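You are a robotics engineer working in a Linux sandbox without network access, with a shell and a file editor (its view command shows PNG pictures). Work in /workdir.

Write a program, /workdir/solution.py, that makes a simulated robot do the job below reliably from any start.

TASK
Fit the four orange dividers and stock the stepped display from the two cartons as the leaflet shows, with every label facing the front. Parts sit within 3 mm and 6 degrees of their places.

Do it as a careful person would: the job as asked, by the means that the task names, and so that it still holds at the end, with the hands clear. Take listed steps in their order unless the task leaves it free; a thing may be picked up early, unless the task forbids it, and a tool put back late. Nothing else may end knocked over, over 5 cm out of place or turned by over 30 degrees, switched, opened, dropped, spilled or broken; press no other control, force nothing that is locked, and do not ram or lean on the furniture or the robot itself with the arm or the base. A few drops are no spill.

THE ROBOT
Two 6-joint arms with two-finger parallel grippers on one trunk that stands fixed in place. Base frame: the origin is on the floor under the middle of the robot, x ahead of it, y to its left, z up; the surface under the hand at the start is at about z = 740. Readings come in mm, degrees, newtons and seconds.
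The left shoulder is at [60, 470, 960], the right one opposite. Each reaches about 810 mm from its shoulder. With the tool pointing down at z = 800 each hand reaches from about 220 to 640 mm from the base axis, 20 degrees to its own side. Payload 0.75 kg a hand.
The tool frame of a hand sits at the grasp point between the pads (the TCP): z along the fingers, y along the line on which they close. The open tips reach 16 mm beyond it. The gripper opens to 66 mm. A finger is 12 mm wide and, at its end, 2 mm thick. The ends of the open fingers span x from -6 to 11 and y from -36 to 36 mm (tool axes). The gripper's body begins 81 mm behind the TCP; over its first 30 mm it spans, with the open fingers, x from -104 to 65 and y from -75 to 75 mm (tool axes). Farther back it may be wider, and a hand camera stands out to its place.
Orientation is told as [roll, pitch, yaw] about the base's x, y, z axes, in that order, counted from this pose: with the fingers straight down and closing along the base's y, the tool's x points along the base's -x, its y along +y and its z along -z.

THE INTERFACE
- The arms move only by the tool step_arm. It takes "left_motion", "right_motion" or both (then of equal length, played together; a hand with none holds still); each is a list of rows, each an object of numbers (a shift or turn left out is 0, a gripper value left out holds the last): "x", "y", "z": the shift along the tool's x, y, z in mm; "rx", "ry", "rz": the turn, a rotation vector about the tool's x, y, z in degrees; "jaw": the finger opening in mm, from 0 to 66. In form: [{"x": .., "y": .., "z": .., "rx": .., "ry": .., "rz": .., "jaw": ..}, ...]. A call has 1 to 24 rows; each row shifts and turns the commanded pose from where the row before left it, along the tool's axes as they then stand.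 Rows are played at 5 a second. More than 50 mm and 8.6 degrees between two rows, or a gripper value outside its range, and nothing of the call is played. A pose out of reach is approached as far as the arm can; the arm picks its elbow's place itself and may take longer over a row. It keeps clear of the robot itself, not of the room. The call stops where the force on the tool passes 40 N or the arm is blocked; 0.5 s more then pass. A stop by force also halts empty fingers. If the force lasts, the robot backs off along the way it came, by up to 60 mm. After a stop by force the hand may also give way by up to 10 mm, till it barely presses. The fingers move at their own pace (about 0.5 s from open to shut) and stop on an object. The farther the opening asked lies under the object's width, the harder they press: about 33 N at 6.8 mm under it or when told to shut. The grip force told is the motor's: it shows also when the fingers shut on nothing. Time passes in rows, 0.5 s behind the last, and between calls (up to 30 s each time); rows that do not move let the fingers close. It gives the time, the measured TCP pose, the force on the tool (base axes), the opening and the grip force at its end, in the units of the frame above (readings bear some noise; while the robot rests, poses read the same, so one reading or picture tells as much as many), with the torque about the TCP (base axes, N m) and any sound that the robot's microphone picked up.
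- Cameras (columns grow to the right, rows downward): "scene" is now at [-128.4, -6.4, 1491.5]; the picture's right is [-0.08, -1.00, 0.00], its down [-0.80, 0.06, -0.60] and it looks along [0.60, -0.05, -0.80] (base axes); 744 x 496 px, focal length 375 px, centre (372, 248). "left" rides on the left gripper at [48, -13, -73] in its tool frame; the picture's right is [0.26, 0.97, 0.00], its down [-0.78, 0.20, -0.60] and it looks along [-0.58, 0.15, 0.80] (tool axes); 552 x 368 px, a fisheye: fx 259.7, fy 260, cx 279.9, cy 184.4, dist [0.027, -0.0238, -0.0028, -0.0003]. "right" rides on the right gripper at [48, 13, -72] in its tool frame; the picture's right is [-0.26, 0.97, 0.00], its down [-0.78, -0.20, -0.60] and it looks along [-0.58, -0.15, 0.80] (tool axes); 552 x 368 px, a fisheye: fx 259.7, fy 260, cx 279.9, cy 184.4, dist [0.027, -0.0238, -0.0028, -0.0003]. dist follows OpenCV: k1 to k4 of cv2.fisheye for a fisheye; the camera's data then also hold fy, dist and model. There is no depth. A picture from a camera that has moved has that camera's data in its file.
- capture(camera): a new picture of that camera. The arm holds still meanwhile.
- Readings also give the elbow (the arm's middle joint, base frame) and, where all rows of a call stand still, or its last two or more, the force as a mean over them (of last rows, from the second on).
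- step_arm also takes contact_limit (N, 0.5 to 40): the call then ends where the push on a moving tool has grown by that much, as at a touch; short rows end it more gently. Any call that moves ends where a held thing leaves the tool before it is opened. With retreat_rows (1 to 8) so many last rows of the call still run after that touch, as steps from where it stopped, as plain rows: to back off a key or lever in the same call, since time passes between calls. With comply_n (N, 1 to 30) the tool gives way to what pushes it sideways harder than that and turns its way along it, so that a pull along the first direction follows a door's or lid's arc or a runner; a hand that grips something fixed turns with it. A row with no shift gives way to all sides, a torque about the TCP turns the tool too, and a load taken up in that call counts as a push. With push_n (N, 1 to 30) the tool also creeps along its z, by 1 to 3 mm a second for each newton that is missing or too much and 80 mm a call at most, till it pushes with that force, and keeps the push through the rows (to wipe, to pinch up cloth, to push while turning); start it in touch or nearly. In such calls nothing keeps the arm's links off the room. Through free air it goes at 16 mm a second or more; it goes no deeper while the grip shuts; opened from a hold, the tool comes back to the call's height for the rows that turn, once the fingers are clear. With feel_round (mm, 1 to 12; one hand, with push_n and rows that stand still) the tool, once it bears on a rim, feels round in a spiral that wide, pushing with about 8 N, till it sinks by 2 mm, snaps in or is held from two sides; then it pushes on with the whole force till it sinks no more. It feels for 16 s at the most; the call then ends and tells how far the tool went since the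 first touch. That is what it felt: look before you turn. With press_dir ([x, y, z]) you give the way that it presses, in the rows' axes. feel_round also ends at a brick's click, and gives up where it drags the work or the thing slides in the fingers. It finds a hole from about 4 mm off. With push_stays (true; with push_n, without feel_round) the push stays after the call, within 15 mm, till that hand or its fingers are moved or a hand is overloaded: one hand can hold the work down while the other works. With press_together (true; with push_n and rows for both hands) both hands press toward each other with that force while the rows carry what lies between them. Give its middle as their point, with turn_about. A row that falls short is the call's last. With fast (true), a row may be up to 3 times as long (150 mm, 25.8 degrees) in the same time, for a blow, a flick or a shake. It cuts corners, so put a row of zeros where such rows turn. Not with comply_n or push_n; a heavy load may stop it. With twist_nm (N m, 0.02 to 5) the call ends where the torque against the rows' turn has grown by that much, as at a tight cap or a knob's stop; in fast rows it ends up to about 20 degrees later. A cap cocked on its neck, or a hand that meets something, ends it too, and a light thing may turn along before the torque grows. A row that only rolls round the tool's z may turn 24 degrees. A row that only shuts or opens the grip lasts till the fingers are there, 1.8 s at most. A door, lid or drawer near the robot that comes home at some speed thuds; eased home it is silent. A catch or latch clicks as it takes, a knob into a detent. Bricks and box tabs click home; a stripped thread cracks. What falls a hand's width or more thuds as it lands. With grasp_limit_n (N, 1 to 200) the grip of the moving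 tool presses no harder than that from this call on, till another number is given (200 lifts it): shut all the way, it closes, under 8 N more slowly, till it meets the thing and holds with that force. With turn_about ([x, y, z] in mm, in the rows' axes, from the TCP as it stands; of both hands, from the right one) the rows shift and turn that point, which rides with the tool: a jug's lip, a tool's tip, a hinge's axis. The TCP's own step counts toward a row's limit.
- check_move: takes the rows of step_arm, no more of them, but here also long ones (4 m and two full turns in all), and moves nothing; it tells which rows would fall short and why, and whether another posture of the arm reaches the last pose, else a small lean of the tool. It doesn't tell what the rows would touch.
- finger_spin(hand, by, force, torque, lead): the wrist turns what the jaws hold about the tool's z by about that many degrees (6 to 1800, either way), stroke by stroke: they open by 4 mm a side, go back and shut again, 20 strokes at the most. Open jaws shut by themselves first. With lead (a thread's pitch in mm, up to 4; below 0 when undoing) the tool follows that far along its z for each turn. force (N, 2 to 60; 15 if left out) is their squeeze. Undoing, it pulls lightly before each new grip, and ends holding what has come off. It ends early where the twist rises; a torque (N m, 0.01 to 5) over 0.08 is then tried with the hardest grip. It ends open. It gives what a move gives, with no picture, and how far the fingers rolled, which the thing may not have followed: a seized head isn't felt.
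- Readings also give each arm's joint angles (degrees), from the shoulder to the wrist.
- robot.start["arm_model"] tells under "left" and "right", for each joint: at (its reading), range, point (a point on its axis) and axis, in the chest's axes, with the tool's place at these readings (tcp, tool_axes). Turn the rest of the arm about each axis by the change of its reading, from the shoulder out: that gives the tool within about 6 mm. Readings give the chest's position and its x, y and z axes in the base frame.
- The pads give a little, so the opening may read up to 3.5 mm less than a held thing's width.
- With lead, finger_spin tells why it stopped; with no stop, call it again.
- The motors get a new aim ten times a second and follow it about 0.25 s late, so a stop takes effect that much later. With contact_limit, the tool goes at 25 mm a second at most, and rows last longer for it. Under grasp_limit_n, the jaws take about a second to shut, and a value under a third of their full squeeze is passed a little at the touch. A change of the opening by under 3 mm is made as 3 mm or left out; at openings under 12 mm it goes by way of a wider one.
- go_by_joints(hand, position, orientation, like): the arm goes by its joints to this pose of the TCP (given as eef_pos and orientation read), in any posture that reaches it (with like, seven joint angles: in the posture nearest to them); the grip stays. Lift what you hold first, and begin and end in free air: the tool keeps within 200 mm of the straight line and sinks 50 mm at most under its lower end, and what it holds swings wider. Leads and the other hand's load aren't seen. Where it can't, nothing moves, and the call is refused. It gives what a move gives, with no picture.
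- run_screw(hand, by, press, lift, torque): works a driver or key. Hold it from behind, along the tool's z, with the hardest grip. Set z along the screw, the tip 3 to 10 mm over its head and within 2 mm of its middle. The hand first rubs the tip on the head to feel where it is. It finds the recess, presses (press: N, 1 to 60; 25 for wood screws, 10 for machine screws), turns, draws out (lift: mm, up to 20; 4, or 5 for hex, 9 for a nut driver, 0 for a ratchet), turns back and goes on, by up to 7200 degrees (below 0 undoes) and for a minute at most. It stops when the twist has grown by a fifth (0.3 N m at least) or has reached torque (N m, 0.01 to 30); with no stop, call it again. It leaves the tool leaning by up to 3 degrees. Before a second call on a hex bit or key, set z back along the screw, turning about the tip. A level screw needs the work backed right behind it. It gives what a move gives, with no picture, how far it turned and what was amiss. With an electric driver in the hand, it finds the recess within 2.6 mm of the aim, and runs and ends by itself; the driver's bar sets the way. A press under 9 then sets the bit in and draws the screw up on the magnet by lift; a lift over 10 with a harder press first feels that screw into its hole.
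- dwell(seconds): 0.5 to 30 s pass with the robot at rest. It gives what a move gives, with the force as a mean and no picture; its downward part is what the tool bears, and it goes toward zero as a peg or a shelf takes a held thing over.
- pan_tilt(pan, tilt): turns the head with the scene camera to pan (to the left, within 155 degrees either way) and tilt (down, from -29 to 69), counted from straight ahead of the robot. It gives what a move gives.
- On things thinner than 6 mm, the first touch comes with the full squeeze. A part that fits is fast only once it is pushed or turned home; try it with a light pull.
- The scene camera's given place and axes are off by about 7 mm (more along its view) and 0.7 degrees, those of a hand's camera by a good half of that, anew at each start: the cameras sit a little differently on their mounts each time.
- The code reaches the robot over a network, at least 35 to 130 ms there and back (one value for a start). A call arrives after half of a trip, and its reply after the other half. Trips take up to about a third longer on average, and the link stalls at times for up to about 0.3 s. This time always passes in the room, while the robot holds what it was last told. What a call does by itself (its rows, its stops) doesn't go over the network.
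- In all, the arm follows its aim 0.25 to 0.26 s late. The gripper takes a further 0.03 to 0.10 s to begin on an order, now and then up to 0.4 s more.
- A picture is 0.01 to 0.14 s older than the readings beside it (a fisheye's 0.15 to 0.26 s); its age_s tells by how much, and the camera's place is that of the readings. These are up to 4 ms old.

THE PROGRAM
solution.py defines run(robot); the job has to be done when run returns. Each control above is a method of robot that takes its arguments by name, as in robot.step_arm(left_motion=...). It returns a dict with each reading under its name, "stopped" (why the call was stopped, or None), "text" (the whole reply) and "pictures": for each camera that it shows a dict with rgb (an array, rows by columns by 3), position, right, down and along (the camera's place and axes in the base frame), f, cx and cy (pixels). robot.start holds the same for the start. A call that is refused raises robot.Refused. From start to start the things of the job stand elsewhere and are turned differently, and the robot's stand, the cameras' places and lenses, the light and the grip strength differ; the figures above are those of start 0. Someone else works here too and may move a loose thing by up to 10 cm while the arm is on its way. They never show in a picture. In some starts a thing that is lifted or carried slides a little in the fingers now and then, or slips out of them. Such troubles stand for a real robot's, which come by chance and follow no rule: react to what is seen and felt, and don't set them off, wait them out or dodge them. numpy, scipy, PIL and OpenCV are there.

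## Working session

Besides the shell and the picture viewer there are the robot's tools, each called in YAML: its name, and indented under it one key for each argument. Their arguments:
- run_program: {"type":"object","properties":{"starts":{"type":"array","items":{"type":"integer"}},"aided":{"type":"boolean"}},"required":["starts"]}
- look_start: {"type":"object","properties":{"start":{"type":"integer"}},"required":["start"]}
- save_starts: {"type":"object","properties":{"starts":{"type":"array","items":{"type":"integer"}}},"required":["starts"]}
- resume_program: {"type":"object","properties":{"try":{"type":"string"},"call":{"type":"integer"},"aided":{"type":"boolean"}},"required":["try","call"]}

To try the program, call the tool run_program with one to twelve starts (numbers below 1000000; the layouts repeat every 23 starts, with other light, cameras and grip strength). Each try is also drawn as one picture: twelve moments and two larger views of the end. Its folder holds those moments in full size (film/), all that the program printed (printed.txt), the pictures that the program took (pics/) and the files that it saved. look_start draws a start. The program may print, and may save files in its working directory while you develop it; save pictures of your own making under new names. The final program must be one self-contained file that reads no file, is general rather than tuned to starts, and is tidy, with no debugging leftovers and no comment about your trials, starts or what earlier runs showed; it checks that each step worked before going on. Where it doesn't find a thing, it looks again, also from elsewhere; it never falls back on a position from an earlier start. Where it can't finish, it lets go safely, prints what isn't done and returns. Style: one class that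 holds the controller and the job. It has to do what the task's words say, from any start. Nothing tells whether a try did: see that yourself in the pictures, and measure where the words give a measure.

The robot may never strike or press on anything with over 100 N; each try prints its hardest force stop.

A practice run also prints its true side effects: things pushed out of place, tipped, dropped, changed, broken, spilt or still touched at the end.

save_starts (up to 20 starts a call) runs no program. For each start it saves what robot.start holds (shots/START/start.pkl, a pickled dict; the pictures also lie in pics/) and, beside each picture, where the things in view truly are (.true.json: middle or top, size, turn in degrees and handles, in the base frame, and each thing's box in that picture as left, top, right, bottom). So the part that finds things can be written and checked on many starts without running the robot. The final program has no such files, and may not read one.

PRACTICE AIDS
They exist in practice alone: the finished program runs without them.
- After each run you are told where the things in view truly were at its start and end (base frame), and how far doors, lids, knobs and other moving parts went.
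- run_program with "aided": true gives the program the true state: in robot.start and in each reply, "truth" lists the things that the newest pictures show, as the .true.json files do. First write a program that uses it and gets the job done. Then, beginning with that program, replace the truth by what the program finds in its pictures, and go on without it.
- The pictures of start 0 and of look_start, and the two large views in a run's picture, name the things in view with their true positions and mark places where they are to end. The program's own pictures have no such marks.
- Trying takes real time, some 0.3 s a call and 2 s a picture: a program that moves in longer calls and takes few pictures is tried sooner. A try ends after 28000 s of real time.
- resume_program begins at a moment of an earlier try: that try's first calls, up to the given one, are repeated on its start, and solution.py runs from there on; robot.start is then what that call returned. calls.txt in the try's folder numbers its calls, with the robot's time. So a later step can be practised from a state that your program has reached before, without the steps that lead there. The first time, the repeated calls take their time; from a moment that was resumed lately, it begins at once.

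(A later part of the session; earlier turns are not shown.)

```bash
cd /workdir/w; cat p8_job.py
```

```text
    # -------------------------------------------------------------- looking at a thing

    def on_display(self, thing):
        spot = carry(inverse(self.display.pose), thing.pose[:3, 3])
        return np.all((DISPLAY.low < spot)[:2] & (spot < DISPLAY.high)[:2])

    def surroundings(self, thing):
        """What may hide a standing thing; the slots of the rest are not known exactly enough to tell what they hide."""
        if thing.shape is not DIVIDER or self.on_display(thing):
            return self.obstacles(thing)
        return self.obstacles(thing) + [Record(shape=COLLAR, pose=pose((*thing.pose[:2, 3], TABLE), Z * heading(thing.pose)))]

    def look(self, hand, thing, span, any_heading=False):
        """Finds a standing thing in a new picture; gives the fit, or None if it is not where it was thought to be."""
        view = self.snap(hand)
        shelved = self.on_display(thing)
        if shelved:
            fit([view], [self.display], [], self.obstacles(), (6, 4, 3, 2, 2))
        rise = 0.4 if shelved and thing.shape is not DIVIDER else 2.5
        found = locate(view, thing, self.surroundings(thing), span, rise, any_heading)
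        if found.label < 0.85 if thing.shape is BOX else found.match < 0.43 and found.label < 0.65:
            return None
        if any_heading:
            thing.known = found.label > 0.6 or not thing.shape.labels
        thing.pose = found.pose
        if thing.shape.period == 180 or thing.shape is CAN and any_heading:
            toward = thing.pose[:3, 3] - shoulder(hand)
            if (thing.pose[:3, 0] @ toward if thing.shape is CAN else thing.pose[0, 0]) < 0:
                thing.pose = turned(thing.pose, 180)
        return found

    def viewpoints(self, thing):
        """Hands and poses from which to see a thing, each with its cost and the spots on the thing that it sees."""
        form, scenery = thing.shape, self.obstacles()
        sides = ring(np.arange(0, 360, 15), 1, 1)
        spots = np.array([(*side * form.high[:2], form.high[2] * share) for side in sides for share in (0.2, 0.35, 0.5)])
        normals = np.repeat(np.c_[sides, np.zeros(len(sides))], 3, 0)
        if form is BOX:
            spots[::3, 2], normals[::3] = form.high[2], Z
        elif form is DIVIDER:
            spots[:, 2], normals = spots[:, 2] + 20, np.sign(normals.round(3)) * Y
        spots, normals = carry(thing.pose, spots), normals @ thing.pose[:3, :3].T
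        middle, out = carry(thing.pose, form.middle), []
        for hand, mount in MOUNTS.items():
            for azimuth, pitch, distance in spread(range(-100, 101, 20), (-10, 0, 12, 28, 44), (150, 185, 220)):
                tool = tool_pose((0, 0, 0), azimuth, pitch)
                eye = middle - distance * (tool @ mount)[:3, 2]
                tool = shifted(tool, eye - (tool @ mount)[:3, 3])
                cost = self.strain(hand, tool) / 4 + distance / 300 + max(0, pitch - 12) / 25 + 0.2 * self.arms[hand].parked
                if np.isfinite(cost):
                    facing = (normals * unit(eye - spots)).sum(1) > 0.35
                    clear = cast(eye, unit(spots - eye), scenery)[0] > norm(spots - eye) - 8
                    out.append(Record(hand=hand, tool=tool, cost=cost, sees=facing & clear))
        return out, 1 - 0.6 * normals[:, 0]

    def inspect(self, thing, span=15):
        """Looks at a thing from above and from several sides, till its place and its front are known."""
        options, interest = self.viewpoints(thing)
        seen = False
        for turn in range(5):
            options.sort(key=lambda option: option.cost - 1.5 * (option.sees @ interest / 20) ** 0.5)
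            while options and self.clearance(options[0].hand, joints_for(options[0].hand, options[0].tool),
                                             OPEN, self.obstacles()) < 16:
                options.pop(0)
            if not options or turn == 3 and not seen:
                break
            best = options.pop(0)
            self.visit(best.hand, best.tool, OPEN)
            found = self.look(best.hand, thing, 7 if seen else span + 7 * turn, any_heading=not thing.known)
            seen = seen or bool(found)
            if found and thing.known and (found.label > 0.5 or thing.shape not in ROUND):
                break
            interest = interest * np.where(best.sees, 0.15, 1)
        if not seen:
            raise Trouble(f'the {thing.shape.name} is not where it was')

    def watch_load(self, hand):
        """Sees how the held thing sits in the fingers, against a portrait that is taken while it still stands."""
        thing, view = self.arms[hand].held, self.snap(hand)
        thing.pose, scenery = view.tool @ thing.in_hand, self.obstacles(thing)
        if self.on_display(thing):
            fit([view], [self.display], [], scenery + [thing], (6, 4, 3, 2, 2))
        if thing.portrait is None:
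            thing.pose = fit_held(view, thing.shape, thing.pose, carry(view.tool, thing.grasp.contact), scenery,
                                  (0.1, 0.5, 0.1, 1, 0.05, 1 if thing.shape in (BOX, DIVIDER) else 0.1), (9, 6, 6, 4, 3, 3)).pose
            thing.portrait = portrait(view, thing, scenery)
        else:
            thing.pose = view.pose @ inverse(thing.camera) @ thing.in_hand
            thing.pose = locate_held(view, thing, scenery).pose
        thing.camera, thing.in_hand = inverse(view.tool) @ view.pose, inverse(view.tool) @ thing.pose

    # -------------------------------------------------------------- planning

    def stations(self, thing):
        """Poses on the free table at which a thing can be set down and taken anew."""
        spots = [(x, y, TABLE) for x in (280, 340, 400) for y in range(-300, 301, 75)]
        others = [self.display] + self.obstacles(thing)[2:]
        spots = [spot for spot in spots if gaps(spot + Z[None] * 10, others, 200)[0] > 45 + norm(thing.shape.high[:2])]
        return [] if thing.shape is DIVIDER else [pose(spot, Z * turn) for spot in spots for turn in range(-180, 180, 20)]

    def in_the_way(self, thing, frame):
        """The goods and dividers that a thing would overlap at this pose."""
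        points = carry(frame, np.vstack([thing.shape.edge, thing.shape.edge / 2 + thing.shape.middle / 2]))
        return [other for other in self.obstacles(thing) if other.shape in GOODS and gaps(points, [other]).min() < -3]

    def room(self, hand, thing, tool, grasp, jaw):
        """The least gap between the hand and other things as it comes to a thing or leaves it."""
        poses = np.array([tool, backed(tool, grasp, STAND_OFF / 2), backed(tool, grasp), shifted(tool, Z * LIFT / 2)])
        return min(self.clearance(hand, joints, jaw, self.obstacles(thing)) for joints in joints_for(hand, poses))

    def opening(self, hand, thing, tool, grasp):
        """The opening that keeps the fingers farthest from both the thing and its neighbours."""
        jaws = np.minimum(grasp.width + np.array([10, 14, 18, 24]), OPEN)
        return max(jaws, key=lambda jaw: min((jaw - grasp.width) / 2, self.room(hand, thing, tool, grasp, jaw) + jaw / 100))

    def plan(self, thing, goal, direct=True):
        """The first leg of the cheapest way to take a thing to its goal, directly or by a station on the table."""
        form = thing.shape
        frames = np.array([thing.pose, goal] + self.stations(thing))
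        options = [(hand, grasp) for hand in SIDES for grasp in form.grasps]
        costs = np.full((len(frames), len(options)), np.inf)
        for rows in (slice(2), slice(2, None)):
            for hand, columns in zip(SIDES, np.split(np.arange(len(options)), 2)):
                useful = np.isfinite(costs[:2, columns]).any(0) | (rows.stop == 2)
                strains = self.strain(hand, frames[rows, None, None] @ form.tools[useful]) @ (1, 0.25, 0.25)
                costs[rows, columns[useful]] = strains + np.array([grasp.cost / 2 for grasp in form.grasps])[useful]
        useful = np.flatnonzero(np.isfinite(costs[:2]).any(0))
        if direct and self.in_the_way(thing, goal):
            return None
        options, costs, checked = [options[k] for k in useful], costs[:, useful], set()
        while options:
            first, second = costs[0] + costs[1:], costs[1] + costs[1:]
            totals = first.min(1) + np.r_[0 if direct else np.inf, second[1:].min(1) + 1.5]
            best = totals.argmin()
            if not np.isfinite(totals[best]):
                break
            there, onward = first[best].argmin(), second[best].argmin()
            fresh = {(0, there), (best + 1, there)} | ({(best + 1, onward), (1, onward)} if best else set())
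            if fresh <= checked:
                hand, grasp = options[there]
                return Record(thing=thing, hand=hand, grasp=grasp, target=frames[best + 1], last=not best, cost=totals[best])
            for row, column in fresh - checked:
                hand, grasp = options[column]
                gap = self.room(hand, thing, frames[row] @ grasp.tool, grasp, grasp.width + 11)
                costs[row, column] += np.inf if gap < 0.5 else max(0, 11 - gap) ** 2 / 35 + 3 * max(0, 3 - gap)
            checked |= fresh
        return None

    # -------------------------------------------------------------- taking and setting down

    def pick(self, hand, thing, grasp):
        arm, form = self.arms[hand], thing.shape
        tool = thing.pose @ grasp.tool
        self.visit(hand, backed(tool, grasp), self.opening(hand, thing, tool, grasp))
        if not self.look(hand, thing, 7):
            raise Trouble(f'the {form.name} is not where it was')
        tool = thing.pose @ grasp.tool
        self.glide(hand, backed(tool, grasp, 0.6 * STAND_OFF), stride=7)
        for again in range(4):
            self.glide(hand, backed(tool, grasp, 8), tool, stride=5 if again else 8)
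            miss = difference(self.tool(hand), tool)[:3] @ tool[:3, :3]
            self.trace('reach', miss.round(1))  # DEV
            if np.all(np.abs(miss) < (2.5, 1.5, 2.5)):
                break
        self.send(hand, [], 0, rest=7, grasp_limit_n=form.squeeze)
        if abs(arm.jaw - grasp.width + 1.5) > (6 if grasp.width > 10 else 2.2):
            raise Trouble(f'the fingers closed to {arm.jaw} mm on the {form.name}')
        here = self.tool(hand)
        arm.held, thing.in_hand = thing, inverse(here) @ thing.pose
        thing.in_hand[1, 3] -= carry(thing.in_hand @ grasp.tool, grasp.contact)[1]
        thing.grasp, thing.origin, thing.portrait = grasp, thing.pose, None
        self.watch_load(hand)

    def holding(self, hand, grasp, target):
        """The tool pose that sets the held thing upright on the target, or leaning where the hand has no room for that."""
        thing, planned = self.arms[hand].held, target @ grasp.tool
        exact, jaw = target @ inverse(thing.in_hand), self.arms[hand].jaw + 10
        wanted = min(self.room(hand, thing, planned, grasp, jaw) - 2, 6)
        for share in (0, 0.25, 0.5, 0.75, 1):
            tool = nudged(exact, np.r_[0, 0, 0, share * difference(exact, planned)[3:]], target[:3, 3])
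            tool[2, 3] += target[2, 3] + thing.shape.low[2] - carry(tool @ thing.in_hand, thing.shape.corners)[:, 2].min()
            if np.isfinite(self.strain(hand, tool)) and self.room(hand, thing, tool, grasp, jaw) > wanted:
                break
        return tool

    def miss(self, hand, target):
        """How far the foot of the held thing is from the target."""
        return (target - self.tool(hand) @ self.arms[hand].held.in_hand)[:3, 3]

    def hover(self, hand, grasp, target, height, tolerance):
        """Lowers the held thing to just over the target, again and again till it comes to rest there."""
        tool = self.holding(hand, grasp, target)
        aim = shifted(tool @ self.arms[hand].held.in_hand, Z * height)
        for hop in range(16):
            self.glide(hand, *(shifted(tool, Z * (height + rise)) for rise in (7, 0)), stride=4.6)
            miss = self.miss(hand, aim)
            self.trace('hop', miss.round(1), difference(self.tool(hand), tool)[3:].round(1))  # DEV
            if norm(miss[:2]) < tolerance + 0.07 * hop and abs(miss[2]) < 1.3 + 0.07 * hop:
                return tool
        raise Trouble(f'the {hand} arm does not come to rest over the place')

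    def put(self, hand, grasp, target, tolerance):
        """Sets the held thing down, or into its slot, once it is seen to hang right over the target."""
        thing = self.arms[hand].held
        if thing.shape is DIVIDER:
            return self.insert(hand, grasp, target)
        if norm(difference(self.tool(hand) @ thing.in_hand, target)) > 10:
            self.bring(hand, target @ grasp.tool, LIFT)
            self.glide(hand, shifted(self.holding(hand, grasp, target), Z * 14))
        for turn in range(5):
            self.hover(hand, grasp, target, 2, tolerance)
            self.send(hand, [], rest=1)
            self.watch_load(hand)
            miss = self.miss(hand, target)
            self.trace('miss', miss.round(1))  # DEV
            if miss[2] > -4.5 and norm(miss[:2]) < (2 + turn) * tolerance:
                return self.release(hand, grasp, target)
        raise Trouble(f'the {thing.shape.name} cannot be set down')

    def bring(self, hand, tool, height):
        """Lifts the held thing, carries it to so high over a pose of the tool, and sees how it is held now."""
        self.glide(hand, raised(hand, self.tool(hand), LIFT), rest=0)
        self.visit(hand, pulled_in(hand, shifted(tool, Z * height)))
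        self.watch_load(hand)

    def insert(self, hand, grasp, target):
        """Takes a divider to its slot, lowers it and works it to and fro till it sinks in."""
        thing = self.arms[hand].held
        for _ in range(3):
            self.bring(hand, target @ grasp.tool, LIFT + 20)
            swing = difference(inverse(grasp.tool), thing.in_hand)[4]
            if swing < 14:
                break
            self.tip_back(hand, grasp, swing)
        self.glide(hand, shifted(self.holding(hand, grasp, target), Z * (SLOT_DEPTH + 14)), rest=3)
        self.watch_load(hand)
        tool, offset = self.holding(hand, grasp, target), np.zeros(3)
        self.glide(hand, shifted(tool, Z * (SLOT_DEPTH + 6)), stride=4, free=False)
        for hop in range(14):
            rises = SLOT_DEPTH + np.array([7, 2, -7][hop == 0:])
            self.glide(hand, *(shifted(tool, offset + Z * rise) for rise in rises), stride=4.6, free=False)
            miss = self.miss(hand, target)
            self.trace('hop', miss.round(1), difference(self.tool(hand), tool)[3:].round(1))  # DEV
            if -miss[2] < SLOT_DEPTH - 3 or hop % 3 == 2:
                sways = (0,) if hop < 2 else (0, 7, -4, 0)
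                self.glide(hand, *(shifted(tool, offset / 2 + sway * target[:3, 0] - Z * 4) for sway in sways), stride=4, free=False)
                self.trace('seat', self.miss(hand, target).round(1))  # DEV
                if self.miss(hand, target)[2] > -4:
                    return self.release(hand, grasp, target)
            offset[:2] = np.clip(offset + 0.5 * miss, -4, 4)[:2]
        raise Trouble('the divider does not go into its slot')

    def tip_back(self, hand, grasp, swing):
        """Draws a divider that has swung nose down over the lip of the back tier, which turns it back in the fingers."""
        thing, strokes = self.arms[hand].held, []
        pivot = carry(inverse(thing.in_hand), grasp.contact)
        for y in (-170, -90, -47, -5, 70, 120, 170):
            lip = self.display.pose @ pose((BACK_LIP[0], y, BACK_LIP[1]))
            frames = [lip @ pose(turn=Y * angle) @ pose(-24 * X) for angle in np.linspace(swing, 0, 8)]
            tools = np.array([pose(carry(frame, pivot), (lip @ grasp.tool)[:3, :3]) @ pose(-grasp.contact) for frame in frames])
            gap = min(self.clearance(hand, joints, 4, self.obstacles(thing)) for joints in joints_for(hand, tools))
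            if gap > 5 and not self.in_the_way(thing, frames[-1]):
                strokes.append((self.strain(hand, tools).max(), y, tools, frames[-1]))
        if not strokes or not np.isfinite(min(strokes)[0]):
            raise Trouble('the divider has swung round in the fingers')
        tools, level = min(strokes)[2:]
        self.visit(hand, pulled_in(hand, shifted(tools[0], 25 * X + 30 * Z)))
        self.glide(hand, shifted(tools[0], 25 * X + 2 * Z), *tools, shifted(tools[-1], -3 * Z), stride=4, free=False)
        thing.in_hand = inverse(tools[-1]) @ level

    def release(self, hand, grasp, target):
        arm = self.arms[hand]
        thing, here = arm.held, self.tool(hand)
        left_at = here @ thing.in_hand
        thing.pose = pose((*left_at[:2, 3], target[2, 3]), Z * heading(left_at))
        self.send(hand, [], self.opening(hand, thing, here, grasp), rest=3)
        arm.held = None
        self.glide(hand, backed(here, grasp), rest=3)

    # -------------------------------------------------------------- the job

    def is_home(self, thing, place, tolerance):
        """Whether a thing is within so many millimetres and twice as many degrees of a place; a slot guides its divider."""
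        off = difference(self.display.pose @ place.pose, thing.pose)
        if thing.shape is DIVIDER:
            return norm(off[:2]) < 3.5 and abs(off[2]) < 2.5 and abs(thing.pose[2, 0]) < 0.06 and abs(thing.pose[1, 0]) < 0.1
        return norm(off[:2]) < tolerance and abs(off[2]) < 3 and abs(off[5]) < 2 * tolerance

    def choose(self, place):
        """Gives the place one of the free things of its kind, so that the others can reach their places too."""
        places = [other for other in self.places if other.shape is place.shape and other.thing is None]
        taken = [other.thing for other in self.places]
        free = [thing for thing in self.things if thing.shape is place.shape and thing not in taken]
        if not free:
            raise Trouble(f'no {place.shape.name} is in sight')
        costs = np.zeros((len(places), len(free)))
        for row, column in np.ndindex(costs.shape if len(free) > 1 else (0, 0)):
            goal = self.display.pose @ places[row].pose
            leg = self.plan(free[column], goal)
            cost = 0 if norm(free[column].pose[:3, 3] - goal[:3, 3]) < 25 else 5 + (leg.cost if leg else 30)
            costs[row, column] = 1.5 * cost - 200 if places[row] is place else cost
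        pairs = dict(zip(*linear_sum_assignment(costs)))
        place.thing = free[pairs[places.index(place)]]

    def make_room(self, thing, goal):
        """Plans to set aside what takes up a thing's goal, lies on the thing or keeps the hand from it."""
        near = [other for other in self.obstacles(thing) if other.shape in GOODS and not other.home
                and norm(other.pose[:2, 3] - thing.pose[:2, 3]) < 150]
        near.sort(key=lambda other: other.pose[0, 3] / 2 + norm(other.pose[:2, 3] - thing.pose[:2, 3]) - other.shape.high[2])
        for other in self.in_the_way(thing, goal) + self.in_the_way(thing, shifted(thing.pose, 10 * Z)) + near:
            place = next(place for place in self.places[::-1] if place.shape is other.shape and place.thing in (None, other))
            other.home = False
            if not other.known:
                self.inspect(other)
            if leg := self.plan(other, self.display.pose @ place.pose, direct=False):
                return leg
        raise Trouble(f'the {thing.shape.name} cannot be brought to its place')

    def fill(self, place):
        """Brings a thing to the place, and takes it up again till it is seen to stand there exactly."""
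        if place.thing is None:
            self.choose(place)
        thing, correction, misses = place.thing, np.zeros(6), 0
        for _ in range(10):
            if not thing.known:
                self.inspect(thing)
            if self.is_home(thing, place, min(1.3 + 0.2 * misses, 2.3)):
                thing.home = True
                return
            goal = self.display.pose @ place.pose
            close = thing.shape is not DIVIDER and norm(difference(thing.pose, goal)) < 10
            leg = self.plan(thing, nudged(goal, correction)) or self.make_room(thing, goal)
            self.trace('leg', leg)  # DEV
            self.pick(leg.hand, leg.thing, leg.grasp)
            self.put(leg.hand, leg.grasp, leg.target, 0.7 if leg.last else 6)
            if leg.last:
                self.inspect(thing, 7)
                correction += close * np.clip(difference(thing.pose, goal), -3, 3) * [0.6, 0.6, 0, 0, 0, 0.6]
                misses += 1
        raise Trouble(f'the {place.shape.name} does not stay in its place')

    def list_places(self):
        """The places in the leaflet's order, and within each of its steps the farthest first."""
        def distance(place):
            return min(norm((self.display.pose @ place.pose)[:2, 3] - shoulder(hand)[:2]) for hand in SIDES)

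        steps = [[Record(shape=form, pose=pose(spot), thing=None, troubles=0) for form, *spot in step] for step in STEPS]
        self.places = [place for step in steps for place in sorted(step, key=distance, reverse=True)]

    def open_places(self):
        return [place for place in self.places if not (place.thing and place.thing.home)]

    def recheck(self):
        """Looks once more at everything in the display that nothing lies on."""
        for place in self.places:
            covered = any(np.allclose(other.pose[:3, 3], place.pose[:3, 3] + Z * BOX.high[2], atol=1) for other in self.places)
            if place.thing and place.thing.home and not covered:
                place.thing.home = False
                self.inspect(place.thing, 7)
                place.thing.home = self.is_home(place.thing, place, 2.6)

    def let_go(self, hand):
        """Puts back what the hand still holds, and takes the hand clear."""
        arm = self.arms[hand]
        thing = arm.held
        if thing and arm.jaw > thing.grasp.width - (8 if thing.grasp.width > 10 else 3):
            self.glide(hand, pulled_in(hand, shifted(self.tool(hand), Z * 25)), free=False)
            self.put(hand, thing.grasp, thing.origin, 6)
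        elif not arm.parked:
            here, arm.held = self.tool(hand), None
            self.things = [other for other in self.things if other is not thing]
            self.send(hand, [], min(max(arm.jaw + 12, 30), OPEN), rest=3)
            self.glide(hand, pulled_in(hand, shifted(here @ pose(-20 * Z), Z * 30)), free=False)
        self.park(hand)

    def work(self):
        """Fills the places in their order; after any trouble it frees the hands and surveys the table anew."""
        checked = fresh = False
        for _ in range(60):
            waiting = [place for place in self.open_places() if place.troubles < 5]
            if not waiting and checked:
                return
            try:
                if not fresh:
                    for hand in SIDES:
                        self.let_go(hand)
                    self.survey()
                    fresh = True
                if waiting:
                    checked = False
                    self.fill(waiting[0])
                else:
                    self.recheck()
                    checked = True
            except Trouble as trouble:
                print(f'Looking again: {trouble}.')
                fresh = False
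                for place in waiting[:1]:
                    place.troubles += 1

    def run(self):
        self.find_display()
        self.survey(close=False)
        for hand in SIDES:
            self.calibrate(hand)
        self.list_places()
        self.work()
        for hand in SIDES:
            self.let_go(hand)
        for place in self.open_places():
            print(f'Not done: the {place.shape.name} at {place.pose[:2, 3]} in the display.')
```

```bash
cd /workdir/w; cat p5_arm.py p6_plan.py p7_robot.py
```

```text
# ------------------------------------------------------------------ the arms

SIDES = {'left': 1, 'right': -1}
LINKS = ((0, 0, 0), (0, 0, 0), (60, 0, 300), (0, 0, 200), (0, 0, 100), (0, 0, 70), (0, 0, 129.8))
AXES = np.array([Z, Y, Y, Z, Y, Z, Z])
UPPER_ARM, FOREARM, HAND = np.hypot(60, 300), 300.0, 199.8
CRANK = np.degrees(np.arctan2(60, 300))
# Weight (N) and its centre for the link behind each joint.
WEIGHTS = np.array([0, 9.8, 7.4, 0, 1.2, 5.9])
CENTRES = np.array([(0, 0, 0, 1), (20, 0, 200, 1), (0, 0, 130, 1), (0, 0, 0, 1), (0, 0, 50, 1), (-15, 0, 30, 1)])
COMMAND_RANGE = ((-170, -90, 14, -170, 7, -172), (170, 69.9, 160, 170, 124, 172))


def shoulder(hand):
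    return np.array([60.0, 470 * SIDES[hand], 960])


def chain(hand, joints):
    """The frames behind the six joints, and last that of the tool."""
    frames = [pose(shoulder(hand))]
    for link, axis, angle in zip(LINKS, AXES, [*joints, 0]):
        frames.append(frames[-1] @ pose(link, axis * angle))
    return np.array(frames[1:])


def loads(frames, carried=0.0):
    """The torque (N m) that the weight of the arm and of what it carries puts on each joint."""
    centres = np.einsum('jab,jb->ja', frames[:6, :3], CENTRES)
    levers = (np.triu(WEIGHTS * np.ones((6, 1)))[..., None] * (centres - frames[:6, None, :3, 3])).sum(1)
    levers += carried * (frames[6, :3, 3] - frames[:6, :3, 3])
    axes = np.einsum('jab,jb->ja', frames[:6, :3, :3], AXES[:6])
    return (levers[:, 0] * axes[:, 1] - levers[:, 1] * axes[:, 0]) / 1000


def wrist_of(tool):
    return tool[..., :3, 3] - HAND * tool[..., :3, 2]


def joints_for(hand, tool):
    """Joint angles for one tool pose or many; the arm is straight where it can't reach."""
    x, y, z = np.moveaxis(wrist_of(tool) - shoulder(hand), -1, 0)
    waist = np.arctan2(y, x)
    elbow = np.arccos(np.clip((x * x + y * y + z * z - UPPER_ARM ** 2 - FOREARM ** 2) / (2 * UPPER_ARM * FOREARM), -1, 1))
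    upper = np.arctan2(np.hypot(x, y), z) - np.arctan2(FOREARM * np.sin(elbow), UPPER_ARM + FOREARM * np.cos(elbow))
    out = np.stack([np.cos(waist), np.sin(waist), 0 * waist], -1)
    along = out * np.sin(upper + elbow)[..., None] + Z * np.cos(upper + elbow)[..., None]
    across = np.cross(Z, out)
    m = np.stack([np.cross(across, along), across, along], -2) @ tool[..., :3, :3]
    angles = [waist, upper, elbow, np.arctan2(m[..., 1, 2], m[..., 0, 2]),
              np.arccos(np.clip(m[..., 2, 2], -1, 1)), np.arctan2(m[..., 2, 1], -m[..., 2, 0])]
    return np.degrees(np.stack(angles, -1)) + [0, -CRANK, CRANK, 0, 0, 0]


def tool_pose(place, azimuth, pitch, roll=0.0):
    """Fingers down, leant forward by pitch and sideways by roll, then turned to the azimuth."""
    return pose(place, Z * azimuth) @ pose(turn=X * roll) @ pose(turn=Y * (180 - pitch))


def pulled_in(hand, tool):
    """The tool pose moved level toward the shoulder as far as the arm's reach asks."""
    arm = wrist_of(tool) - shoulder(hand)
    room = np.sqrt(max(590 ** 2 - arm[2] ** 2, 1)) - max(0, -0.2 * arm[2])
    return shifted(tool, -unit(arm * [1, 1, 0]) * max(0, norm(arm[:2]) - room))


def raised(hand, tool, height):
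    """The tool pose higher up, and nearer to the shoulder where the arm would else have to stretch."""
    arm = wrist_of(tool) - shoulder(hand)
    room = np.sqrt(max(norm(arm), 590) ** 2 - (arm[2] + height) ** 2)
    return shifted(tool, Z * height - unit(arm * [1, 1, 0]) * max(0, norm(arm[:2]) - room))


def strain(joints):
    """A cost that grows toward the joints' limits, the straight elbow and the straight wrist."""
    room = np.minimum(joints - [-120, -50, 21, -135, 13, -160], [120, 69.3, 150, 135, 120, 160] - joints)
    return np.where(room.min(-1) > 0, np.exp(-np.abs(room) / [5, 4, 8, 25, 10, 15]).sum(-1), np.inf)


# The joints stick: at rest each lies within a band about its aim, set off and widened by its load.
def sag(torques):
    return np.array([0, -0.8, -0.5, 0, -0.2, 0]) + torques * [0, 0.18, 0.18, 0.6, 1.0, 0]


def drag(torques):
    return np.array([0.13, 0.2, 0.4, 0.25, 0.15, 0.25]) + np.abs(torques) * [0, 0.095, 0, 0.3, 0.4, 0]


def skin(xs, ys, zs, spacing=13):
    """Points on the faces of a block."""
    points = block(*(np.linspace(low, high, int((high - low) / spacing) + 2) for low, high in (xs, ys, zs)))
    return points[(np.isin(points[:, 0], xs)) | np.isin(points[:, 1], ys) | np.isin(points[:, 2], zs)]


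HAND_SKIN = np.vstack([skin((-20, 23), (-75, 75), (-103, -80), 10), skin((23, 65), (-24, 24), (-92, -68), 10),
                       skin((-104, -30), (-25, 25), (-138, -100)), skin((-38, 38), (-38, 38), (-220, -103), 20)])
ARM_SKIN = skin((-35, 35), (-35, 35), (60, 300), 35)
FINGER_SKIN = FINGERS[1].edge[::3]


def arm_points(frames, jaw):
    finger = FINGER_SKIN + Y * jaw / 2
    return np.vstack([carry(frames[-1], np.vstack([finger, finger * [1, -1, 1], HAND_SKIN])), carry(frames[2], ARM_SKIN)])


def cheapest_way(costs):
    """The nodes from the first to the second along the cheapest edges; None if there is no way."""
    total, before = dijkstra(np.where(np.isfinite(costs), costs, 0), indices=0, return_predecessors=True)
    way = [1]
    while np.isfinite(total[1]) and way[-1]:
        way.append(before[way[-1]])
    return way[::-1] if np.isfinite(total[1]) else None


# ------------------------------------------------------------------ how things are held and where they go

OPEN, LIFT, STAND_OFF = 66, 42, 50
PITCHES = (0, 12, 24, 35, 45, 53, 60, 66, 72)


def grasps_at(spot, width, cost=0.0, azimuths=range(-180, 180, 10), pitches=PITCHES, roll=0, slope=90, short=0):
    """Poses of the tool in a thing's frame, aimed at the spot and short of it by so much.

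    The hand comes along its fingers, or at the slope if that is steeper.
    """
    return [Record(tool=tool_pose(spot, azimuth, pitch, roll) @ pose(-short * Z), contact=short * Z, width=width,
                   cost=cost + abs(pitch - 25) / 50, away=pose(turn=Y * max(pitch - slope, 0))[:3, :3] @ -Z)
            for azimuth in azimuths for pitch in pitches]


def backed(tool, grasp, distance=STAND_OFF):
    return tool @ pose(grasp.away * distance)


def kind(form, name, weight, squeeze, grasps, period=360):
    form.name, form.weight, form.squeeze, form.grasps, form.period = name, weight, squeeze, grasps, period
    form.tools = np.array([[grasp.tool, backed(grasp.tool, grasp), shifted(grasp.tool, Z * LIFT / 2)] for grasp in grasps])


kind(TALC, 'talc', 1.5, 20, grasps_at((0, 0, 157), 44, short=6) + grasps_at((0, 0, 161), 44, 0.5, pitches=PITCHES[6:], short=6))
kind(CAN, 'can', 1.2, 18, grasps_at((0, 0, 116), 49, 0.1) + grasps_at((0, 0, 88), 49, -0.1, pitches=PITCHES[3:]))
kind(GEL, 'gel', 1.5, 18, grasps_at((0, 0, 128), 30, 0.2, short=6) + grasps_at((0, 0, 78), 52, 0, pitches=PITCHES[3:]))
kind(TUB, 'tub', 0.6, 12, grasps_at((0, 0, 79), 51, short=7))
kind(GLUE, 'glue', 0.8, 15, grasps_at((0, 0, 86), 19, short=11))
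kind(BOX, 'toothpaste', 1.0, 10, [grasp for side in (1, -1) for grasp in (
    grasps_at((0, 0, 28), 40, 0.0, (90 * side,), PITCHES[:4])
    + grasps_at((-4.4, 0, 36), 42, 0.3, (90 * side,), (0, 12, 24), -14 * side))])
kind(DIVIDER, 'divider', 0.15, 30, [grasp for x, cost, azimuths, pitches in (
    (0, 0, (0,), PITCHES[:7]), (-7, 0.3, (0,), (45, 53, 60)), (-14, 0.6, (0,), (53, 60)), (-21, 1, (0,), (53, 60)),
    (-27, 2, (0,), (56, 62)), (-27, 4, (-1.5, 1.5), (56, 62)), (-30, 8, (-2.5, 2.5), (56, 62)))
    for grasp in grasps_at((x, 0, 32), 4, cost, azimuths, pitches, slope=30, short=14)], 180)

ROUND = (CAN, GEL, TUB)
GOODS = ROUND + (TALC, GLUE, BOX, DIVIDER)
STOCK = [CARTON] * 2 + [TALC] * 2 + [GEL] + [CAN] * 2 + [BOX] * 2 + [TUB] * 2 + [GLUE, REST] + [DIVIDER] * 4
# The leaflet's steps in their order: what goes where, in the display's frame.
STEPS = (
    [(DIVIDER, BACK[0], y, BACK[1] + 1) for y in SLOTS],
    [(DIVIDER, FRONT[0], y, FRONT[1] + 1) for y in SLOTS],
    [(form, BACK[0], y, BACK[1]) for form, y in ((TALC, 167.8), (TALC, 79.5), (CAN, -10), (CAN, -85.1), (GEL, -171.4))],
    [(BOX, FRONT[0], 123.6, FRONT[1])],
    [(BOX, FRONT[0], 123.6, FRONT[1] + 34)],
    [(form, FRONT[0], y, FRONT[1]) for form, y in ((TUB, -10), (TUB, -85.1), (GLUE, -171.4))])


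# ------------------------------------------------------------------ the robot and its job

# What is calibrated: the display's x, y, z and heading, and for each arm its joints' offsets,
# their give under load and the camera's seat on the hand.
OWN = {'left': slice(4, 19), 'right': slice(19, 34)}
ERROR_SPREAD = np.array([15, 15, 2, 1.5] + [1, 1, 1, 2.5, 2.5, 2.5, 0.1, 0.2, 0.4, 4, 4, 4, 0.4, 0.4, 0.4] * 2)
SIGHTING_NOISE = np.diag(np.square([0.25, 0.25, 0.25, 0.06, 0.06, 0.06]))
# Views for the calibration: ahead of and beside the display's origin, height, azimuth inward, pitch.
CALIBRATION_VIEWS = ((-70, 130, 240, 10, 0), (-30, 40, 165, 0, 0), (20, 170, 180, 50, 0), (0, 0, 150, 40, 25),
                     (-70, 60, 125, -20, 15), (-50, 120, 120, 0, 40), (10, 50, 130, 70, 35), (-40, 20, 115, 0, 55))
# Views for the survey: x, y to the arm's side, height, azimuth outward, pitch.
SURVEY_VIEWS = ((350, 170, 1010, -35, -8), (460, 270, 1010, 40, 0), (520, 480, 1010, -40, 0))


class Trouble(Exception):
    """A step did not work out."""


class Stocker:
    def __init__(self, robot):
        self.robot = robot
        self.arms = {hand: Record(bias=np.zeros(6), doubt=1, way=np.zeros(6), held=None, parked=False, lost=False)
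                     for hand in SIDES}
        self.errors, self.sightings = np.zeros(len(ERROR_SPREAD)), []
        self.display = Record(shape=DISPLAY, pose=pose((520, 0, TABLE)))
        self.display_guess = self.display.pose
        self.things, self.places = [], []
        self.note(robot.start)
        for hand, arm in self.arms.items():
            arm.aim = arm.read
            arm.mount = inverse(arm.read) @ make_view(robot.start['pictures'][hand]).pose

    # -------------------------------------------------------------- where the hands truly are

    def note(self, reply):
        for hand, arm in self.arms.items():
            turn = Rotation.from_euler('xyz', reply[hand + '_orientation'], degrees=True).as_matrix()
            arm.read = pose(reply[hand + '_eef_pos'], turn * [-1, 1, -1])
            arm.jaw, arm.reply = reply[hand + '_grip_width'], {key: reply[hand + key] for key in ('_eef_pos', '_orientation', '_joint angles')}

    def slack(self, hand, torques, errors):
        """True joint angles less the read ones."""
        own = errors[OWN[hand]]
        return own[:6] + torques * [0, own[6], own[7], own[8], own[8], 0]

    def tool(self, hand, read=None, errors=None):
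        joints = joints_for(hand, self.arms[hand].read if read is None else read)
        torques = loads(chain(hand, joints))
        return chain(hand, joints + self.slack(hand, torques, self.errors if errors is None else errors))[-1]

    def misfit(self, sighting, errors):
        """How far a camera was seen to be from where the calibration puts it."""
        mount = nudged(self.arms[sighting.hand].mount, errors[OWN[sighting.hand]][9:])
        if sighting.read is None:
            return difference(mount, sighting.camera)
        display = nudged(self.display_guess, np.r_[errors[:3], 0, 0, errors[3]])
        return difference(self.tool(sighting.hand, sighting.read, errors) @ mount, display @ sighting.camera)

    def learn(self, hand, read, camera, evidence):
        """Adds a camera pose as seen against the display, or with no reading against the fingers."""
        sighting = Record(hand=hand, read=read, camera=camera,
                          weight=np.linalg.solve(np.eye(6) + evidence @ SIGHTING_NOISE, evidence))
        self.sightings.append(sighting)
        for each in self.sightings if len(self.sightings) % 8 == 0 else [sighting]:
            now = self.misfit(each, self.errors)
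            each.rates = np.zeros((6, len(self.errors)))
            for k in np.r_[:4, OWN[each.hand]]:
                each.rates[:, k] = (now - self.misfit(each, self.errors + 0.01 * np.eye(len(self.errors))[k])) / 0.01
        for _ in range(2):
            matrix, vector = np.diag(1 / ERROR_SPREAD ** 2), -self.errors / ERROR_SPREAD ** 2
            for each in self.sightings:
                off = self.misfit(each, self.errors)
                trust = 1 / (1 + off @ each.weight @ off / 30) if hasattr(each, 'settled') else 1
                matrix += trust * each.rates.T @ each.weight @ each.rates
                vector += trust * each.rates.T @ each.weight @ off
            self.errors = self.errors + np.linalg.solve(matrix, vector)
            sighting.settled = True
        self.display.pose = nudged(self.display_guess, np.r_[self.errors[:3], 0, 0, self.errors[3]])

    # -------------------------------------------------------------- pictures

    def fingers(self, hand, tool):
        return [Record(shape=form, pose=tool @ pose(Y * side * self.arms[hand].jaw / 2)) for side, form in FINGERS.items()]

    def snap(self, hand):
        """A picture by the hand's camera, posed by the calibration."""
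        view, arm = make_view(self.robot.capture(camera=hand)['pictures'][hand]), self.arms[hand]
        view.read, view.tool = arm.read, self.tool(hand)
        view.pose = view.guess = view.tool @ nudged(arm.mount, self.errors[OWN[hand]][9:])
        view.firm = firmness(0.8, 0.8, 0.8, 0.2, 0.2, 0.2)
        view.blockers = self.fingers(hand, view.tool)
        return view

    def sight_fingers(self, hand):
        view = self.snap(hand)
        view.pose = view.guess = inverse(view.tool) @ view.pose
        view.firm, view.blockers = firmness(5, 5, 5, 0.4, 0.4, 0.4), []
        fingers = self.fingers(hand, np.eye(4))
        shifts = spread(*[np.arange(-12, 12.1, 1.5)] * 3)
        scores = sum(edge_scores(view, one, [other], np.array([shifted(one.pose, -shift) for shift in shifts]), 4)
                     for one, other in (fingers, fingers[::-1]))
        view.pose = shifted(view.pose, shifts[scores.argmax()])
        fit([view], fingers, [], fingers, (8, 8, 8, 5, 5, 5, 3, 3, 3, 2, 2))
        if min(finger.match for finger in fingers) > 0.3:
            self.learn(hand, None, view.pose, view.evidence / 2)
        return fingers

    def sight_display(self, hand):
        view = self.snap(hand)
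        scenery, outcomes = self.obstacles(), []
        known = sum(s.hand == hand and s.read is not None for s in self.sightings)
        starts = [view.pose]
        if known < 3:
            eye, span = view.pose[:3, 3], np.linspace(-1, 1, 15) * (3 if known else 7)
            options = np.array([nudged(self.display.pose, np.r_[0, 0, 0, a, b, c], eye)
                                for a in span for b in span for c in span[::2]])
            starts += [self.display.pose @ inverse(option) @ view.pose for option in likely_displays(view, options)]
        for view.guess in starts:
            view.pose, view.firm = view.guess, firmness(8, 8, 8, 2, 2, 2)
            fit([view], [self.display], [], scenery, (9, 9, 6, 6, 3, 3, 2, 2))
            outcomes.append((self.display.match, view.pose, view.evidence))
        match, camera, evidence = max(outcomes, key=lambda outcome: outcome[0])
        if match > 0.45:
            self.learn(hand, view.read, inverse(self.display.pose) @ camera, evidence)
        return match

    # -------------------------------------------------------------- moving

    def send(self, hand, aims, jaw=None, rest=0, **options):
        """Plays poses as the motors count them, then rests for some rows."""
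        arm, rows = self.arms[hand], []
        for aim in aims:
            step = difference(arm.aim, aim)
            count = int(max(norm(step[:3]) / 49, norm(step[3:]) / 8.4)) + 1
            for _ in range(count):
                local = step.reshape(2, 3) @ arm.aim[:3, :3] / count
                rows.append(dict(zip(('x', 'y', 'z', 'rx', 'ry', 'rz'), local.ravel().tolist())))
                arm.aim = nudged(arm.aim, step / count)
        rows += [{'x': 0.0} for _ in range(rest if rows or rest else 1)]
        if jaw is not None:
            rows[0]['jaw'] = float(np.clip(jaw, 0, OPEN))
        for first in range(0, len(rows), 24):
            reply = self.robot.step_arm(**{hand + '_motion': rows[first:first + 24]}, **options)
            self.note(reply)
            if reply['stopped'] or 'out of reach' in reply['text']:
                arm.aim, arm.lost = arm.read, True
                print(reply['text'][:400])  # DEV
                raise Trouble(f"the {hand} arm stopped: {reply['stopped'] or 'out of reach'}")

    def follow(self, hand, path, jaw=None, rest=2, free=True):
        """Takes the arm through true joint angles, leading each joint by what holds it back.

        What is left of the error after a move in free air goes into the lead of the next.
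        """
        arm, aims, start = self.arms[hand], [], self.joints(hand)
        for before, joints in zip([start, *path], path):
            torques = loads(chain(hand, joints), arm.held.shape.weight if arm.held else 0)
            was, arm.way = arm.way, np.clip(arm.way + (joints - before) / 0.25, -1, 1)
            lead = drag(torques) * arm.way - sag(torques) - self.slack(hand, torques, self.errors) + arm.bias
            for aim in [before] * int(abs(arm.way[1] - was[1]) > 1.2) + [joints]:
                aims.append(chain(hand, np.clip(aim + lead, *COMMAND_RANGE))[-1])
        self.send(hand, aims, jaw, rest)
        arm.doubt = min(arm.doubt + 0.2 + np.abs(path[-1] - start).max() / 20, 2)
        if rest and free:
            gain = arm.doubt / (arm.doubt + 1)
            arm.bias = np.clip(arm.bias + gain * (path[-1] - self.joints(hand)), -3.5, 3.5)
            arm.doubt *= 1 - gain

    def glide(self, hand, *goals, stride=9, jaw=None, rest=2, free=True):
        """Takes the tool along straight lines."""
        poses = [self.tool(hand)]
        for goal in goals:
            start, step = poses[-1], difference(poses[-1], goal)
            count = int(max(norm(step[:3]), 3 * norm(step[3:])) / stride) + 1
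            poses += [between(start, goal, share) for share in np.arange(1, count + 1) / count]
        self.follow(hand, joints_for(hand, np.array(poses[1:])), jaw, rest, free)

    def strain(self, hand, tools):
        return strain(joints_for(hand, tools) - self.errors[OWN[hand]][:6])

    def joints(self, hand):
        return joints_for(hand, self.tool(hand))

    def obstacles(self, *but):
        shelf = Record(shape=FURNITURE, pose=self.display.pose)
        return [shelf, self.display] + [thing for thing in self.things if not any(thing is other for other in but)]

    def clearance(self, hand, joints, jaw, obstacles, load=None):
        """The least gap between the room and the arm with what it carries (points in the tool's frame)."""
        frames = chain(hand, joints)
        points = arm_points(frames, jaw)
        if load is not None:
            points = np.vstack([points, carry(frames[-1], load)])
        return gaps(points, obstacles + [BASE]).min()

    def swing(self, hand, start, goal, jaw, obstacles, load):
        """Joint angles from start to goal in steps that are the shorter the closer things are, and the risk."""
        shift = norm(chain(hand, goal)[-1][:3, 3] - chain(hand, start)[-1][:3, 3])
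        length = max(shift, 4 * np.abs(goal - start).max(), 8 * np.abs(goal - start)[:2].max(), 1)
        path, share, risk = [], 0, 0
        while share < 1:
            gap = self.clearance(hand, start + share * (goal - start), jaw, obstacles, load)
            stride = min(np.clip(0.8 * gap, 7, 32), 12 + share * length, 5 + 0.5 * (1 - share) * length)
            risk += stride * (40 * np.exp(-gap / 6) if gap > 1 or not path else 1000)
            share = min(1, share + stride / length)
            path.append(start + share * (goal - start))
        return path, length + risk

    def travel(self, hand, goal, jaw=None, rest=2):
        """Takes the tool, and what it holds, to a pose by the clearest way."""
        arm, here = self.arms[hand], self.tool(hand)
        obstacles, arm.parked = self.obstacles(arm.held), False
        load = None if arm.held is None else carry(arm.held.in_hand, arm.held.shape.edge[::4])
        width = arm.jaw if jaw is None else max(jaw, arm.jaw)
        nodes = [here, goal] + [pulled_in(hand, shifted(end, Z * rise - X * back)) for end in (here, goal)
                                for rise in (0, 45, 95, 150, 230) for back in (0, 90) if rise or back]
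        joints = joints_for(hand, np.array(nodes))
        costs = 60 + norm(np.array(nodes)[:, None, :3, 3] - np.array(nodes)[:, :3, 3])
        costs[:, 2:][:, ~np.isfinite(self.strain(hand, np.array(nodes[2:])))] = np.inf
        paths = {}
        while (way := cheapest_way(costs)) and (fresh := [edge for edge in zip(way, way[1:]) if edge not in paths]):
            for a, b in fresh:
                paths[a, b], cost = self.swing(hand, joints[a], joints[b], width, obstacles, load)
                costs[a, b] = 60 + cost
        if not way or costs[way[:-1], way[1:]].sum() > 8000:
            raise Trouble(f'the {hand} hand has no clear way')
        for edge in zip(way, way[1:]):
            self.follow(hand, paths[edge], jaw, rest if edge[1] == 1 else 0)

    def park(self, hand):
        """Takes the arm out of the way; there, after a stop, it is given a known aim again."""
        arm = self.arms[hand]
        if not arm.parked:
            self.travel(hand, tool_pose((320, 590 * SIDES[hand], 1050), 0, 0), rest=0)
            arm.parked = True
        if arm.lost:
            arm.aim, arm.lost, arm.bias = arm.read, False, np.zeros(6)
            self.note(self.robot.go_by_joints(hand=hand, position=list(arm.reply['_eef_pos']), orientation=list(arm.reply['_orientation']),
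                                              like=list(arm.reply['_joint angles'])))

    def visit(self, hand, goal, jaw=None):
        """Travels with the other arm out of the way, and comes to rest for a picture."""
        self.park('left' if hand == 'right' else 'right')
        self.travel(hand, goal, jaw, rest=3)

    # -------------------------------------------------------------- getting to know the place

    def overview(self):
        """A picture by the head's camera with both arms out of its way."""
        for hand in SIDES:
            self.park(hand)
        return make_view(self.robot.capture(camera='scene')['pictures']['scene'])

    def find_display(self):
        options = np.array([pose((x, y, TABLE), Z * turn) for x in range(420, 660, 3)
                            for y in range(-200, 201, 6) for turn in (-6, -3, 0, 3, 6)])
        for pan, tilt in ((0, 44), (0, 52), (12, 44), (-12, 44)):
            self.robot.pan_tilt(pan=pan, tilt=tilt)
            view = self.overview()
            for option in likely_displays(view, options):
                display = Record(shape=DISPLAY, pose=option, guess=option, firm=firmness(30, 30, 0.01, 0.01, 0.01, 4))
                fit([steady(view)], [display], [display], [display], (5, 5, 3, 3, 2, 2))
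                if display.match > getattr(self.display, 'match', 0.35):
                    self.display, self.display_guess = display, display.pose
            if hasattr(self.display, 'match'):
                return
        raise Trouble('the display is not in sight')

    def survey(self, close=True):
        """Finds everything that is not yet in its place, by the head's camera and, if close, by those of the hands."""
        view = self.overview()
        view.pose = view.guess = self.display.pose @ inverse(self.display_guess) @ view.pose
        view.firm, views = firmness(12, 12, 12, 1, 1, 1), [view]
        self.things, wanted = [thing for thing in self.things if thing.home], list(STOCK)
        fit(views, [self.display], [], self.obstacles(), (5, 5, 3, 3, 2, 2))
        for hand, side in SIDES.items() if close else ():
            for x, y, z, azimuth, pitch in SURVEY_VIEWS:
                self.visit(hand, pulled_in(hand, tool_pose((x, y * side, z), azimuth * side, pitch)), OPEN)
                views.append(self.snap(hand))
        for thing in self.things:
            wanted.remove(thing.shape)
        self.things += find_things(views, wanted, self.obstacles())
        for place in self.places:
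            place.thing = place.thing if place.thing in self.things else None

    def calibrate(self, hand):
        side = SIDES[hand]
        self.travel(hand, tool_pose((340, 200 * side, 1020), -20 * side, -10))
        for jaw in (OPEN, 40, 14):
            self.send(hand, [], jaw, rest=2)
            self.sight_fingers(hand)
        for ahead, beside, height, azimuth, pitch in CALIBRATION_VIEWS:
            spot = self.display.pose @ tool_pose((ahead, beside * side, height), -azimuth * side, pitch)
            self.travel(hand, pulled_in(hand, spot), jaw=OPEN, rest=3)
            self.sight_display(hand)
        self.park(hand)
```

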